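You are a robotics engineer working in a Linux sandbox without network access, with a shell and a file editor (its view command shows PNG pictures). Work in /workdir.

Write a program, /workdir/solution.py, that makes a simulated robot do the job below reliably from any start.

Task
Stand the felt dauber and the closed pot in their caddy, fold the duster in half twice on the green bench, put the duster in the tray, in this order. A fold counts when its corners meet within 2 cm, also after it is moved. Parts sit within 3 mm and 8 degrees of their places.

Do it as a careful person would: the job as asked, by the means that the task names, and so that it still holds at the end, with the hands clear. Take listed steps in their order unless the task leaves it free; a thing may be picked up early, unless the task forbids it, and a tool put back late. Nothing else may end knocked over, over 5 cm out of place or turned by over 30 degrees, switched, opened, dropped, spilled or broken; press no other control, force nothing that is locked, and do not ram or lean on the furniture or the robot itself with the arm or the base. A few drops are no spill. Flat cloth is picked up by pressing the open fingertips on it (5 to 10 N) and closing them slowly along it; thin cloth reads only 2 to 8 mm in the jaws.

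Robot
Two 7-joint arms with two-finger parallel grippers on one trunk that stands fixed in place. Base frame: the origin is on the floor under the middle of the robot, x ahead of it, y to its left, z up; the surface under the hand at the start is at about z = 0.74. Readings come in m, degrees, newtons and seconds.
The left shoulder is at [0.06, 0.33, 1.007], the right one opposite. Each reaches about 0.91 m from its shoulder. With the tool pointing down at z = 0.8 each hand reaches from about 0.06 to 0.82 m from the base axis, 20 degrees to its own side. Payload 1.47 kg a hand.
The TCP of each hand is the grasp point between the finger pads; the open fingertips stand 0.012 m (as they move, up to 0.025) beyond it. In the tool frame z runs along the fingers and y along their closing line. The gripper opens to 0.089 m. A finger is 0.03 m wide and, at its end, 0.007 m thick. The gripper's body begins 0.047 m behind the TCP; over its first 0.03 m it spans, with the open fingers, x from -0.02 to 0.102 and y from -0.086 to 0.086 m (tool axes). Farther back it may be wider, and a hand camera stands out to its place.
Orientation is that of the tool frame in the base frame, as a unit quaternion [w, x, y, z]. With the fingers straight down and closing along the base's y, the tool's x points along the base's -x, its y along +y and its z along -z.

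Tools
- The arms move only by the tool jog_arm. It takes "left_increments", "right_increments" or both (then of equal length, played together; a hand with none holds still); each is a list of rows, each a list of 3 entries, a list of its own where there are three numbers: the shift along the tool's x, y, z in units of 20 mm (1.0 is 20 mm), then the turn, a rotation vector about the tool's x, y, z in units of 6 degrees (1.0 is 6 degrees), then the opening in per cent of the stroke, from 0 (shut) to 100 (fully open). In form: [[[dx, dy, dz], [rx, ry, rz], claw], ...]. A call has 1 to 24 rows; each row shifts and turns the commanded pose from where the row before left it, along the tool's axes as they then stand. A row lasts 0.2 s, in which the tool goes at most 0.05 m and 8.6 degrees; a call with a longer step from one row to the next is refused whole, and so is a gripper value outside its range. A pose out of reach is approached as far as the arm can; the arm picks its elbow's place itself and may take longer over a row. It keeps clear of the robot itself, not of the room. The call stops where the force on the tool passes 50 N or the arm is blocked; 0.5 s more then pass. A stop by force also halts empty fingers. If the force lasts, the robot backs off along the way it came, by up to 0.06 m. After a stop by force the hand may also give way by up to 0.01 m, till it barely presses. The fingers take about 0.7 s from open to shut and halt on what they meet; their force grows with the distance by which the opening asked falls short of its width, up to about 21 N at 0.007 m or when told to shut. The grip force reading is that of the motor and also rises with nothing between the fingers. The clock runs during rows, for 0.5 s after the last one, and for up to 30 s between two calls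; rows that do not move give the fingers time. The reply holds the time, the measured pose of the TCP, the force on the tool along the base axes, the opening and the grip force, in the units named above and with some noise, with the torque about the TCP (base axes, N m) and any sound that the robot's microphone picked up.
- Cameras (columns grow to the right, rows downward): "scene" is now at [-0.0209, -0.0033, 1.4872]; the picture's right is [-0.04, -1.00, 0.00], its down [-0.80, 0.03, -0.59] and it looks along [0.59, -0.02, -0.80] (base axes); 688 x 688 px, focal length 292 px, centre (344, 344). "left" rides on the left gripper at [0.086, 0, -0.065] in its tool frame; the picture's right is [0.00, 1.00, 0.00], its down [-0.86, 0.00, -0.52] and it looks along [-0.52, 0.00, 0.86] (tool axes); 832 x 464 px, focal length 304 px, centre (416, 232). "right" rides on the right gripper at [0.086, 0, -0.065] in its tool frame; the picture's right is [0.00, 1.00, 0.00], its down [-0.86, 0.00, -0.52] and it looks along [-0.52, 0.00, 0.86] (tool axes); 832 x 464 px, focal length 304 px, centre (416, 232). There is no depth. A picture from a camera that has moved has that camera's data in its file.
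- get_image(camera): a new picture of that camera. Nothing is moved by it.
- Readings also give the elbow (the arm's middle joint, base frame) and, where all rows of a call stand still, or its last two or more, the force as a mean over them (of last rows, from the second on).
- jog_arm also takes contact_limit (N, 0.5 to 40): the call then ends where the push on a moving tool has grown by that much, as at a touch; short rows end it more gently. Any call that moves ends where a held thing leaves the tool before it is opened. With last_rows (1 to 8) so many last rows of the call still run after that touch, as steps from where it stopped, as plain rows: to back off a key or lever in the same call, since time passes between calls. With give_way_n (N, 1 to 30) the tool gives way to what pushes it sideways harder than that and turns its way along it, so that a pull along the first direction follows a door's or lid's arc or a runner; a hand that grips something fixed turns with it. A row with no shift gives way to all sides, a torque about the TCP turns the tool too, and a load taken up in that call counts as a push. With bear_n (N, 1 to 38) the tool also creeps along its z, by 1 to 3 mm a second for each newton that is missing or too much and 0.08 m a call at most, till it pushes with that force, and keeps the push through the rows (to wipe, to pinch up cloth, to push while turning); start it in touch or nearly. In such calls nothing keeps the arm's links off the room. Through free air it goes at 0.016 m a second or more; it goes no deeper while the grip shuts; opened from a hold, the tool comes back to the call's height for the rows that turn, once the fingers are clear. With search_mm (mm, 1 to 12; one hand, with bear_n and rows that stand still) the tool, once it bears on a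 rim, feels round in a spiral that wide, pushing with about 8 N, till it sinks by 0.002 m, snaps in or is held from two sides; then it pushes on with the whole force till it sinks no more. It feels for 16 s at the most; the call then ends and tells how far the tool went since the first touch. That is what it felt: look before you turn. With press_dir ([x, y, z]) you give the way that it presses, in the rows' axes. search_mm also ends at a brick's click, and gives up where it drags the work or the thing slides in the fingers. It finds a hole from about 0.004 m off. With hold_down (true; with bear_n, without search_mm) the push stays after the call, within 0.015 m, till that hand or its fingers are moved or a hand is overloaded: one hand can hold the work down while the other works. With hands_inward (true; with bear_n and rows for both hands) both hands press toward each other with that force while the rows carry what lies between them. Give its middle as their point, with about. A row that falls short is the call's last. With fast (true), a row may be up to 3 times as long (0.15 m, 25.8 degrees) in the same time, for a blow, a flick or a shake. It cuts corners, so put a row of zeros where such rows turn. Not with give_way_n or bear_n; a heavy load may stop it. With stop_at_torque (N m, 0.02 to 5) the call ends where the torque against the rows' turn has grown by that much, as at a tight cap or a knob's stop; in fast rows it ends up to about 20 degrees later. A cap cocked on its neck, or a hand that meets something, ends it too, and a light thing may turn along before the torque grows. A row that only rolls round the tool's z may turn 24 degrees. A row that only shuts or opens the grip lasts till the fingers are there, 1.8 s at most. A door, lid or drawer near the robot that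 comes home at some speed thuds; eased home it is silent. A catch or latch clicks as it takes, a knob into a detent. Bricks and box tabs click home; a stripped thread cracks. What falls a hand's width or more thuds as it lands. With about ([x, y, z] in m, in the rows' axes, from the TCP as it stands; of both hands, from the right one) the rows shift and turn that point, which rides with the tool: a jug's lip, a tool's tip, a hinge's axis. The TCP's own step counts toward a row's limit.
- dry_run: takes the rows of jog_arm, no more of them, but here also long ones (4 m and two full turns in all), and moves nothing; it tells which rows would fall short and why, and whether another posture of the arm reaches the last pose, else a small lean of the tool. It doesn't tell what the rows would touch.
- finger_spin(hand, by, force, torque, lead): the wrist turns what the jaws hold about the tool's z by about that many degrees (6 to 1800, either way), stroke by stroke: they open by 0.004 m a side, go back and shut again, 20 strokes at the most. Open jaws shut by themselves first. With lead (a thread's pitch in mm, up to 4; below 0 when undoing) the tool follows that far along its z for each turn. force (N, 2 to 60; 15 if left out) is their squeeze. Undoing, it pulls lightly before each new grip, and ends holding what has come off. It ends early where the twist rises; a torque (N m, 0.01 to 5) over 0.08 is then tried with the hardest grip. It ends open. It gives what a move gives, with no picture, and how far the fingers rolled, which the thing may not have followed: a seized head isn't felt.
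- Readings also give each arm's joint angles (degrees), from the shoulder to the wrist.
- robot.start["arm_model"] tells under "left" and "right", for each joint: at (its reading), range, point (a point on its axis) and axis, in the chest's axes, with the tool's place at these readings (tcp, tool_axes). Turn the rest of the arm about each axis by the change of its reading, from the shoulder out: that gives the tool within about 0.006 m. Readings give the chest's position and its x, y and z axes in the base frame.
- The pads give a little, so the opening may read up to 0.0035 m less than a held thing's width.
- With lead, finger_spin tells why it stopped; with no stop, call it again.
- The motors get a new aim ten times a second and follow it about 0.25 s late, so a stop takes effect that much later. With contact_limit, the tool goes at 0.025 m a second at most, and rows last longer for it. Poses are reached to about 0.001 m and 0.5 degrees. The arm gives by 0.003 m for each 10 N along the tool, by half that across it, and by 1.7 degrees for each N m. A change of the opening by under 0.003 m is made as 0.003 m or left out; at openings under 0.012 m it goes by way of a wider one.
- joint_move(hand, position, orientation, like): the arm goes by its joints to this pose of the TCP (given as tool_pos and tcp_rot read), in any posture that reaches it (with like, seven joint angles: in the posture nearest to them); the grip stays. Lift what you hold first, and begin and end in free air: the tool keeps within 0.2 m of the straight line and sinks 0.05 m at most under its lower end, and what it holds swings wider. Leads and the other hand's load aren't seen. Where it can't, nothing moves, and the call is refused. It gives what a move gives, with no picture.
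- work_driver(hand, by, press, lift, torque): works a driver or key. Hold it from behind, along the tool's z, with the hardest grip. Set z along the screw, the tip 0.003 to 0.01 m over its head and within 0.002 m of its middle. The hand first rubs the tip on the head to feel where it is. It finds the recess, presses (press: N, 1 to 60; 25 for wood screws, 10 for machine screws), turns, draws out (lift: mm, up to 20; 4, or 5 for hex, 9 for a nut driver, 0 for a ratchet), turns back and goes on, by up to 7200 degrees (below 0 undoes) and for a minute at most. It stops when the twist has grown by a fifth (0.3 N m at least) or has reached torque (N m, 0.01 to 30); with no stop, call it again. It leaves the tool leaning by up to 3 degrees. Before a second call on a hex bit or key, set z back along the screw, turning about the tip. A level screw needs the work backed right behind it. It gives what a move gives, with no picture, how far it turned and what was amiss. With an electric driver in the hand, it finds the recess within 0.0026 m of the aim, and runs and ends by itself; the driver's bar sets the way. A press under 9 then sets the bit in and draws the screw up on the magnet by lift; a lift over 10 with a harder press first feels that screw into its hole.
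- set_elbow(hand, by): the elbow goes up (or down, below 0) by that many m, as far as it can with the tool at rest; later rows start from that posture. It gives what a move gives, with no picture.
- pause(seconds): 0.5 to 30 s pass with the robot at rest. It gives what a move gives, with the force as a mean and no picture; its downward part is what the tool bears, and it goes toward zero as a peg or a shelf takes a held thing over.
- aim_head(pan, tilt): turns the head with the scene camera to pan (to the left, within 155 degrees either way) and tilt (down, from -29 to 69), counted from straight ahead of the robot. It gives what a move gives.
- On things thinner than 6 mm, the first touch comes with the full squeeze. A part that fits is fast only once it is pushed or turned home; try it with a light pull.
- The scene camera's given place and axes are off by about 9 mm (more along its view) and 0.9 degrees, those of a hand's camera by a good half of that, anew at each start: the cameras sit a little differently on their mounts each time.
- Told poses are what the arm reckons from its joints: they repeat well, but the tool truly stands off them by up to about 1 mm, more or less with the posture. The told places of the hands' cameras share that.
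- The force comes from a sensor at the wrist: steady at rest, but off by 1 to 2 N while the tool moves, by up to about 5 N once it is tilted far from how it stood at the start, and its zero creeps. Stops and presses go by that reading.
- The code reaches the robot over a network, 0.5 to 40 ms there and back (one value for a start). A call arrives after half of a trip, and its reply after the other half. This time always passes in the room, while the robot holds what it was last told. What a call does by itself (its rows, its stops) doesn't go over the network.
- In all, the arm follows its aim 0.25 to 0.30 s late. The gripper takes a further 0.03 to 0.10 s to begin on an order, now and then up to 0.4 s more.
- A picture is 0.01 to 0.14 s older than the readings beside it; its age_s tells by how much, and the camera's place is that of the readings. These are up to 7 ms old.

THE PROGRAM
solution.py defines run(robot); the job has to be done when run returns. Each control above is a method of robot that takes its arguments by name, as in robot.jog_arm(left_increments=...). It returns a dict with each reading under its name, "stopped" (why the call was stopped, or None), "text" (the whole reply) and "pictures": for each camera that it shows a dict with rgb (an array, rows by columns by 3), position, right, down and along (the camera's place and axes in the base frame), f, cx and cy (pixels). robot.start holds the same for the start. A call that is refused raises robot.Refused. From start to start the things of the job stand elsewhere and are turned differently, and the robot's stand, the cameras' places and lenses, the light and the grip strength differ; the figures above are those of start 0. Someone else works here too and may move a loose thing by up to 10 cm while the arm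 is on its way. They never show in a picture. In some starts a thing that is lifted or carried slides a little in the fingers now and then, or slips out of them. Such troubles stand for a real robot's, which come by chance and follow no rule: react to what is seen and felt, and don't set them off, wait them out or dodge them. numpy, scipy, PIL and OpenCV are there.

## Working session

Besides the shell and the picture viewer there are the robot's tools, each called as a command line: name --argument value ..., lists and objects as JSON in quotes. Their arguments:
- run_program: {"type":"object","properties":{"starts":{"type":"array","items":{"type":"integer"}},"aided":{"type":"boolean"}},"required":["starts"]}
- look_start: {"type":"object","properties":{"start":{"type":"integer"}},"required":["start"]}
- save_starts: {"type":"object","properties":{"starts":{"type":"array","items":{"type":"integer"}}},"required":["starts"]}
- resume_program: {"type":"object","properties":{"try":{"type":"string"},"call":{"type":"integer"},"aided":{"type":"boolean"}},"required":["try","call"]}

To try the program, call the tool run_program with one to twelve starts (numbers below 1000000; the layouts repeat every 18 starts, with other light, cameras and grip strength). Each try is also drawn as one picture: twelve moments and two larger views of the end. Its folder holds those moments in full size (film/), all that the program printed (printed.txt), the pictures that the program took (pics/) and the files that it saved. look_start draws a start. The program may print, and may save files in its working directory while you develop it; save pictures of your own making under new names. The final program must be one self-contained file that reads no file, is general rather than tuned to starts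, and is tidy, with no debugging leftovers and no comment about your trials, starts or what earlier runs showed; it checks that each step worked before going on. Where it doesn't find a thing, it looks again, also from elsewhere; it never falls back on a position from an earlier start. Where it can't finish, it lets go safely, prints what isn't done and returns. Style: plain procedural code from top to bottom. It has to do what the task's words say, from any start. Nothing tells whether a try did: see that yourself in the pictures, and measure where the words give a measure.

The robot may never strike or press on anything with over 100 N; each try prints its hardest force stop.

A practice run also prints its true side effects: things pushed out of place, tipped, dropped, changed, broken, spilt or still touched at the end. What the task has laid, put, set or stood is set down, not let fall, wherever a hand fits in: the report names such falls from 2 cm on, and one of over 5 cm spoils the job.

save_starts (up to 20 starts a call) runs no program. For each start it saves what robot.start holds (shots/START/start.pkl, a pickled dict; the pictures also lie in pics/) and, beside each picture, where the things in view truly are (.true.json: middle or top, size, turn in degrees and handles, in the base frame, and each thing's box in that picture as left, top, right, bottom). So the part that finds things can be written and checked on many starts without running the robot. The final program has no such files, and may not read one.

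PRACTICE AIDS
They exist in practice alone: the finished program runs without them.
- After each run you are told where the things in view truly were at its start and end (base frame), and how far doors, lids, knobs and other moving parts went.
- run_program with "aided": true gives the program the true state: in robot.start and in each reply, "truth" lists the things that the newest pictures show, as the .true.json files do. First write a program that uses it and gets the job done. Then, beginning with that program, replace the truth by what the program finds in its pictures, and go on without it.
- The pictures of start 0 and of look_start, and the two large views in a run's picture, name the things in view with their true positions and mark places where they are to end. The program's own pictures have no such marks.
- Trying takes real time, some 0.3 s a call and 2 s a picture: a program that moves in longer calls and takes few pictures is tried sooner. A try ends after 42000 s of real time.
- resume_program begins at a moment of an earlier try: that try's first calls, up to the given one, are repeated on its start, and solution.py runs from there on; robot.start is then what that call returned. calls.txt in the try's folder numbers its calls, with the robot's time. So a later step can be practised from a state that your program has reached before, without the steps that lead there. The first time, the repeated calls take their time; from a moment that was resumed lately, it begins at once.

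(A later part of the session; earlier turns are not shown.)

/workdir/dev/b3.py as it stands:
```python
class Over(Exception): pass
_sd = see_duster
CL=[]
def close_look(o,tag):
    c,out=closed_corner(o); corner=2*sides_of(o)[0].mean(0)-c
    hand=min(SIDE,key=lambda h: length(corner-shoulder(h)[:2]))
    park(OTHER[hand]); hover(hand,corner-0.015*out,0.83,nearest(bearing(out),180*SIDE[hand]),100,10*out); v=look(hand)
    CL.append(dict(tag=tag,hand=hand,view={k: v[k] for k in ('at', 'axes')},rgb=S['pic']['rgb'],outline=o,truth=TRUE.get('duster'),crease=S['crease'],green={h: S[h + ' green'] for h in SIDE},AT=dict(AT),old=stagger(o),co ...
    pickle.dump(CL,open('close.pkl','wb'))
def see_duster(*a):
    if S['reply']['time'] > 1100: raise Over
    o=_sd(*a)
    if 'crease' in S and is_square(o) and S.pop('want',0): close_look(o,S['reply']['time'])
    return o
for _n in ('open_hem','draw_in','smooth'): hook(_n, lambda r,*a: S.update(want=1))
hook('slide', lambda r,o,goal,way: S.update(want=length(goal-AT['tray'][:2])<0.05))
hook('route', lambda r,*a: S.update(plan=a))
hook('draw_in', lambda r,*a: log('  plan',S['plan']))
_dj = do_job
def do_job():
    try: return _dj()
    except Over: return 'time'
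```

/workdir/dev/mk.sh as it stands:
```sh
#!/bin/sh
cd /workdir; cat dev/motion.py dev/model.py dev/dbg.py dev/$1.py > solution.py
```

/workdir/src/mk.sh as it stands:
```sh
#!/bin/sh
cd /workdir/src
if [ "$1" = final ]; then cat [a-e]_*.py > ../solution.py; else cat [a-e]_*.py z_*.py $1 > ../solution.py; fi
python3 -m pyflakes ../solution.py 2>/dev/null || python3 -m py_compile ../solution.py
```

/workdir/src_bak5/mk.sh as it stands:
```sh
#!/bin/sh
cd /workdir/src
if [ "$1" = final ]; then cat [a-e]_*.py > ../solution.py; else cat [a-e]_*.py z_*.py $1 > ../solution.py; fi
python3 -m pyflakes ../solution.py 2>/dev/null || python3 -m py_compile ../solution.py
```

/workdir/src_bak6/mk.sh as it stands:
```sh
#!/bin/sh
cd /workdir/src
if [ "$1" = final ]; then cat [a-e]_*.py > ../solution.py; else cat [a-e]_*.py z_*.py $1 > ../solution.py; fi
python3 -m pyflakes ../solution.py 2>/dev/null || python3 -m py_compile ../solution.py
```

```bash
cd /workdir/src; cat a_motion.py; cat ../dev/cv.py ../dev/f2.py
```

```text
"""Stands the dauber and the closed pot in their caddy, folds the duster twice and lays it in the tray.

A pose is [x, y, z, yaw, lean x, lean y, opening]: the TCP in metres, the turn of the hand about the upright
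and the lean of its fingertips in degrees, and the opening in per cent.
"""
import cv2
import numpy as np
from scipy.ndimage import gaussian_filter1d, minimum_filter1d
from scipy.optimize import least_squares
from scipy.spatial.transform import Rotation as Rot

BENCH = 0.74     # height of the bench
TIP = 0.025      # from the TCP to the tips of the shut fingers
STROKE = 0.0888  # full opening of the fingers
SIDE = {'left': 1, 'right': -1}
OTHER = {'left': 'right', 'right': 'left'}
S = {}    # the robot, its last reply and what has been measured
AIM = {}  # the commanded pose of each hand
AT = {}   # where each rigid thing was last seen


def heading(degrees):
    return np.array([np.cos(np.radians(degrees)), np.sin(np.radians(degrees))])


def bearing(vector):
    return np.degrees(np.arctan2(vector[1], vector[0]))


def length(vector):
    return np.linalg.norm(vector, axis=-1)


def unit(vector):
    return vector / max(length(vector), 1e-9)


def left_of(vector):
    return np.array([-vector[1], vector[0]])


def nearest(angle, wanted, period=360):
    return wanted + (angle - wanted + period / 2) % period - period / 2


# ---------------------------------------------------------------- moving

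def pos(hand):
    return np.array(S['reply'][hand + '_tool_pos'], float)


def width(hand):
    return S['reply'][hand + '_grip_width']


def load(hand):
    """The force and the torque on the tool."""
    return np.array([S['reply'][hand + '_force'], S['reply'][hand + '_torque']])


def frame(pose):
    """The tool's axes in a pose."""
    lean = Rot.from_rotvec(np.radians([pose[5], -pose[4], 0]))
    return (lean * Rot.from_euler('z', pose[3], degrees=True)).as_matrix() @ np.diag([-1., 1, -1])


def measured(hand):
    """The pose that the readings tell."""
    w, x, y, z = S['reply'][hand + '_tcp_rot']
    axes = Rot.from_quat([x, y, z, w]).as_matrix()
    lean = np.degrees(np.arccos(np.clip(-axes[2, 2], -1, 1))) * unit(axes[:2, 2])
    upright = Rot.from_rotvec(np.radians([-lean[1], lean[0], 0])).as_matrix() @ axes
    return np.r_[pos(hand), nearest(bearing(-upright[:, 0]), AIM[hand][3]), lean, AIM[hand][6]]


def pose_of(hand, xy=None, z=None, yaw=None, lean=None, grip=None):
    """The hand's commanded pose with some entries changed."""
    pose = AIM[hand].copy()
    for value, entry in ((xy, slice(0, 2)), (z, 2), (yaw, 3), (lean, slice(4, 6)), (grip, 6)):
        if value is not None:
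            pose[entry] = value
    return pose


def shoulder(hand):
    return S['chest'] + S['model'][hand]['point'][0]


def wrist_ray(hand, pose):
    return pose[:3] - 0.247 * frame(pose)[:, 2] - shoulder(hand)


def in_reach(hand, pose):
    return 0.235 < length(wrist_ray(hand, pose)) < 0.705


def leaned(hand, pose, line=None):
    """The pose with as much added lean as brings it within reach; if a line is given, along that line only."""
    pose, away = pose.copy(), unit((pose[:3] - shoulder(hand))[:2])
    if line is not None:
        away = line * np.sign(line @ away)
    while not in_reach(hand, pose) and length(pose[4:6]) < 45:
        pose[4:6] += away * np.sign(length(wrist_ray(hand, pose)) - 0.5)
    return pose


def forward(hand, joints):
    """Elbow, TCP and tool axes at these joint angles."""
    model = S['model'][hand]
    turns = Rot.from_rotvec(np.array(model['axis']) * np.radians(joints - model['at'])[:, None]).as_matrix()
    axes, shift, points = np.eye(3), S['chest'], []
    for turn, point in zip(turns, np.array(model['point'])):
        points.append(axes @ point + shift)
        shift = shift + axes @ (point - turn @ point)
        axes = axes @ turn
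    return points[3], axes @ model['tcp'] + shift, axes @ np.array(model['tool_axes']).T


def posture(hand, pose):
    """Joint angles that reach the pose with the elbow swung outward, or None."""
    side, wanted, ray = SIDE[hand], frame(pose), unit(wrist_ray(hand, pose))
    outward = unit(side * np.cross([0, 0, 1], ray))
    normal = heading(-30) @ [outward, side * np.cross(ray, outward)]

    def miss(joints):
        elbow, tcp, axes = forward(hand, joints)
        return np.r_[tcp - pose[:3], 0.3 * Rot.from_matrix(wanted.T @ axes).as_rotvec(), 0.05 * (elbow - shoulder(hand)) @ normal]

    limits = np.array(S['model'][hand]['range']) + [6, -6]
    limits[1, 0] = 0
    guess = [-side * bearing(ray) - 60, 40, 70, 120, -35, 55, side * (pose[3] - bearing(ray)) - 155]
    solved = least_squares(miss, np.clip(guess, limits[:, 0] + 1, limits[:, 1] - 1), bounds=limits.T, x_scale=50, max_nfev=60)
    return solved.x if length(solved.fun[:6]) < 0.001 else None


def swing(hand, pose):
    """Moves by the joints into a roomy posture. True if that was possible."""
    joints = posture(hand, pose)
    if joints is None:
        return False
    x, y, z, w = Rot.from_matrix(frame(pose)).as_quat()
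    try:
        S['reply'] = S['robot'].joint_move(hand=hand, position=pose[:3].tolist(), orientation=[w, x, y, z], like=joints.tolist())
    except S['robot'].Refused:
        return False
    AIM[hand] = np.r_[pose[:6], AIM[hand][6]]
    if S['reply']['stopped']:
        AIM[hand] = measured(hand)
    return not S['reply']['stopped']


def play(paths, **options):
    """Runs equally long lists of poses, one row each. True if they were run to the end."""
    for first in range(0, len(next(iter(paths.values()))), 24):
        rows = {hand + '_increments': [] for hand in paths}
        for hand, poses in paths.items():
            for pose in poses[first:first + 24]:
                back = frame(AIM[hand]).T
                shift = back @ (pose[:3] - AIM[hand][:3]) / 0.02
                turn = np.degrees(Rot.from_matrix(back @ frame(pose)).as_rotvec()) / 6
                rows[hand + '_increments'].append([shift.tolist(), turn.tolist(), float(np.clip(pose[6], 0, 100))])
                AIM[hand] = pose
        S['reply'] = S['robot'].jog_arm(**rows, **options)
        cut = S['reply']['stopped'] or 'out of reach' in S['reply']['text']
        for hand in paths:
            if cut or 'bear_n' in options or length(pos(hand) - AIM[hand][:3]) > 0.015:
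                AIM[hand] = measured(hand)
        if cut:
            return False
    return True


def travel(ways, step=0.035, rest=0, **options):
    """Takes one hand, or both in step, through their lists of poses."""
    paths = {hand: [AIM[hand]] for hand in ways}
    for goals in zip(*ways.values()):
        changes = [goal - paths[hand][-1] for hand, goal in zip(ways, goals)]
        count = max(max(length(d[:3]) / step, (abs(d[3]) + length(d[4:6])) / 8, 1) for d in changes)
        for hand, goal in zip(ways, goals):
            paths[hand] += list(np.linspace(paths[hand][-1], goal, int(np.ceil(count - 1e-6)) + 1)[1:])
    return play({hand: path[1:] + [path[-1]] * rest for hand, path in paths.items()}, **options)


def move(hand, xy=None, z=None, yaw=None, lean=None, grip=None, **options):
    return travel({hand: [pose_of(hand, xy, z, yaw, lean, grip)]}, **options)


def rise(hand, z):
    """Lifts a hand that is lower than z. A stop that letting go has caused is passed over."""
    for _ in range(2):
        if AIM[hand][2] < z - 0.005:
            travel({hand: [leaned(hand, pose_of(hand, z=z))]})


def hover(hand, xy, z, yaw, grip=None, lean=(0, 0)):
    """Takes an empty hand over everything on the bench to a pose. True if it got there."""
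    goal = leaned(hand, pose_of(hand, xy, z, yaw, lean, grip))
    far = length(goal[:2] - AIM[hand][:2]) > 0.2 or abs(yaw - AIM[hand][3]) > 40
    level = max(z, 0.98 if far else 0.85)
    rise(hand, level)
    above = leaned(hand, pose_of(hand, xy, level, yaw, lean, grip))
    if far:
        swing(hand, above)
    return travel({hand: [above, goal]}) or travel({hand: [above, goal]})


def park(hand):
    """Takes a hand out of the other one's way, sideways at first where the two are close."""
    spot, gap = np.array([0.42, SIDE[hand] * 0.56]), (AIM[hand] - AIM[OTHER[hand]])[:2]
    if length(AIM[hand][:2] - spot) > 0.02:
        if length(gap) < 0.26:
            travel({hand: [leaned(hand, pose_of(hand, AIM[OTHER[hand]][:2] + 0.28 * unit(gap), max(AIM[hand][2], 0.88)))]})
        hover(hand, spot, 1.06, 270 if hand == 'left' else -150, 100)
import sys,glob,pickle,numpy as np,cv2
sys.path.insert(0,'/workdir/dev')
src=''.join(open(f).read() for f in sorted(glob.glob('/workdir/src/[a-e]_*.py'))); G={}; exec(src,G); globals().update({k:v for k,v in G.items() if not k.startswith('__')})
def gap(t):
    C=np.array(t['own_corners']); return max(np.linalg.norm(C[i]-C[j]) for i in range(4) for j in range(4))*1000
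def load_all(pat):
    out=[]
    for f in sorted(glob.glob(pat)):
        for k,d in enumerate(pickle.load(open(f,'rb'))):
            d['name']=f.split('start')[1].split('/')[0]+':%d'%k; out.append(d)
    return out
if __name__=='__main__':
    D=load_all('/workdir/runs/%s_*/close.pkl'%sys.argv[1]); print(len(D))
    a,b=int(sys.argv[2]),int(sys.argv[3]); T=[]
    for d in D[a:b]:
        v=d['view']; C=np.array(d['truth']['own_corners']); uv=project(v,C); c=uv.mean(0).astype(int)
        x0,y0=np.clip(c[0]-130,0,832-260),np.clip(c[1]-130,0,464-200)
        im=cv2.resize(d['rgb'][y0:y0+200,x0:x0+260,::-1],None,fx=1.5,fy=1.5,interpolation=cv2.INTER_CUBIC)
        for k,q in enumerate(uv): cv2.circle(im,tuple(((q-[x0,y0])*1.5).astype(int).tolist()),3,(255,0,0),1)
        cv2.putText(im,'%s gap%.0f old%.0f,%.0f'%(d['name'],gap(d['truth']),*(1000*d['old'])),(4,16),0,0.5,(0,0,255),1); T.append(im)
    T+=[np.zeros_like(T[0])]*(-len(T)%4)
    cv2.imwrite('/workdir/dev/v.jpg',np.vstack([np.hstack(T[k:k+4]) for k in range(0,len(T),4)]))
import sys; sys.path.insert(0,'/workdir/dev')
from cv import *
import re
for run in sys.argv[1:]:
 for f in sorted(glob.glob('/workdir/runs/%s*/data.pkl'%run)):
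  D=pickle.load(open(f,'rb')); L=open(f.replace('data.pkl','log.txt')).read()
  W=[(float(t),w) for t,w in re.findall(r't(\d+)  pinch_edge \w+ d42 (\S+)',L)]
  for k in range(1,len(D)-1):
    d=D[k]
    if 'S' not in d or d['truth'] is None or not lies_as(d['outline'],EDGE,EDGE/2,0.008): continue
    w=[w for t,w in W if d['time']<t<D[k+1]['time']]
    if not w: continue
    hems=[D[j]['S'].get('hem',[0])[0] for j in range(k)]; hem=[h for h in hems if abs(h)>0.5][-1]
    C=np.array(d['truth']['own_corners']); C=C[np.argsort(C[:,1])]
    m=sides_of(d['outline'])[0]
    print(f.split('/')[3][:3],f.split('start')[1][:-9],k,'hem%+.0f'%hem,w[0],'right dy%.0f z%.0f,%.0f'%(1000*(C[1,1]-C[0,1]),*(C[:2,2]*1000-740)),'gap %.0f'%gap(D[k+1]['truth']))
```

```bash
cd /workdir/src; sed -i 's/d42/d60/' ../dev/f2.py; sh mk.sh ../dev/b3.py; cp -r /workdir/src /workdir/src_bak7
```

```text
(no output)
```

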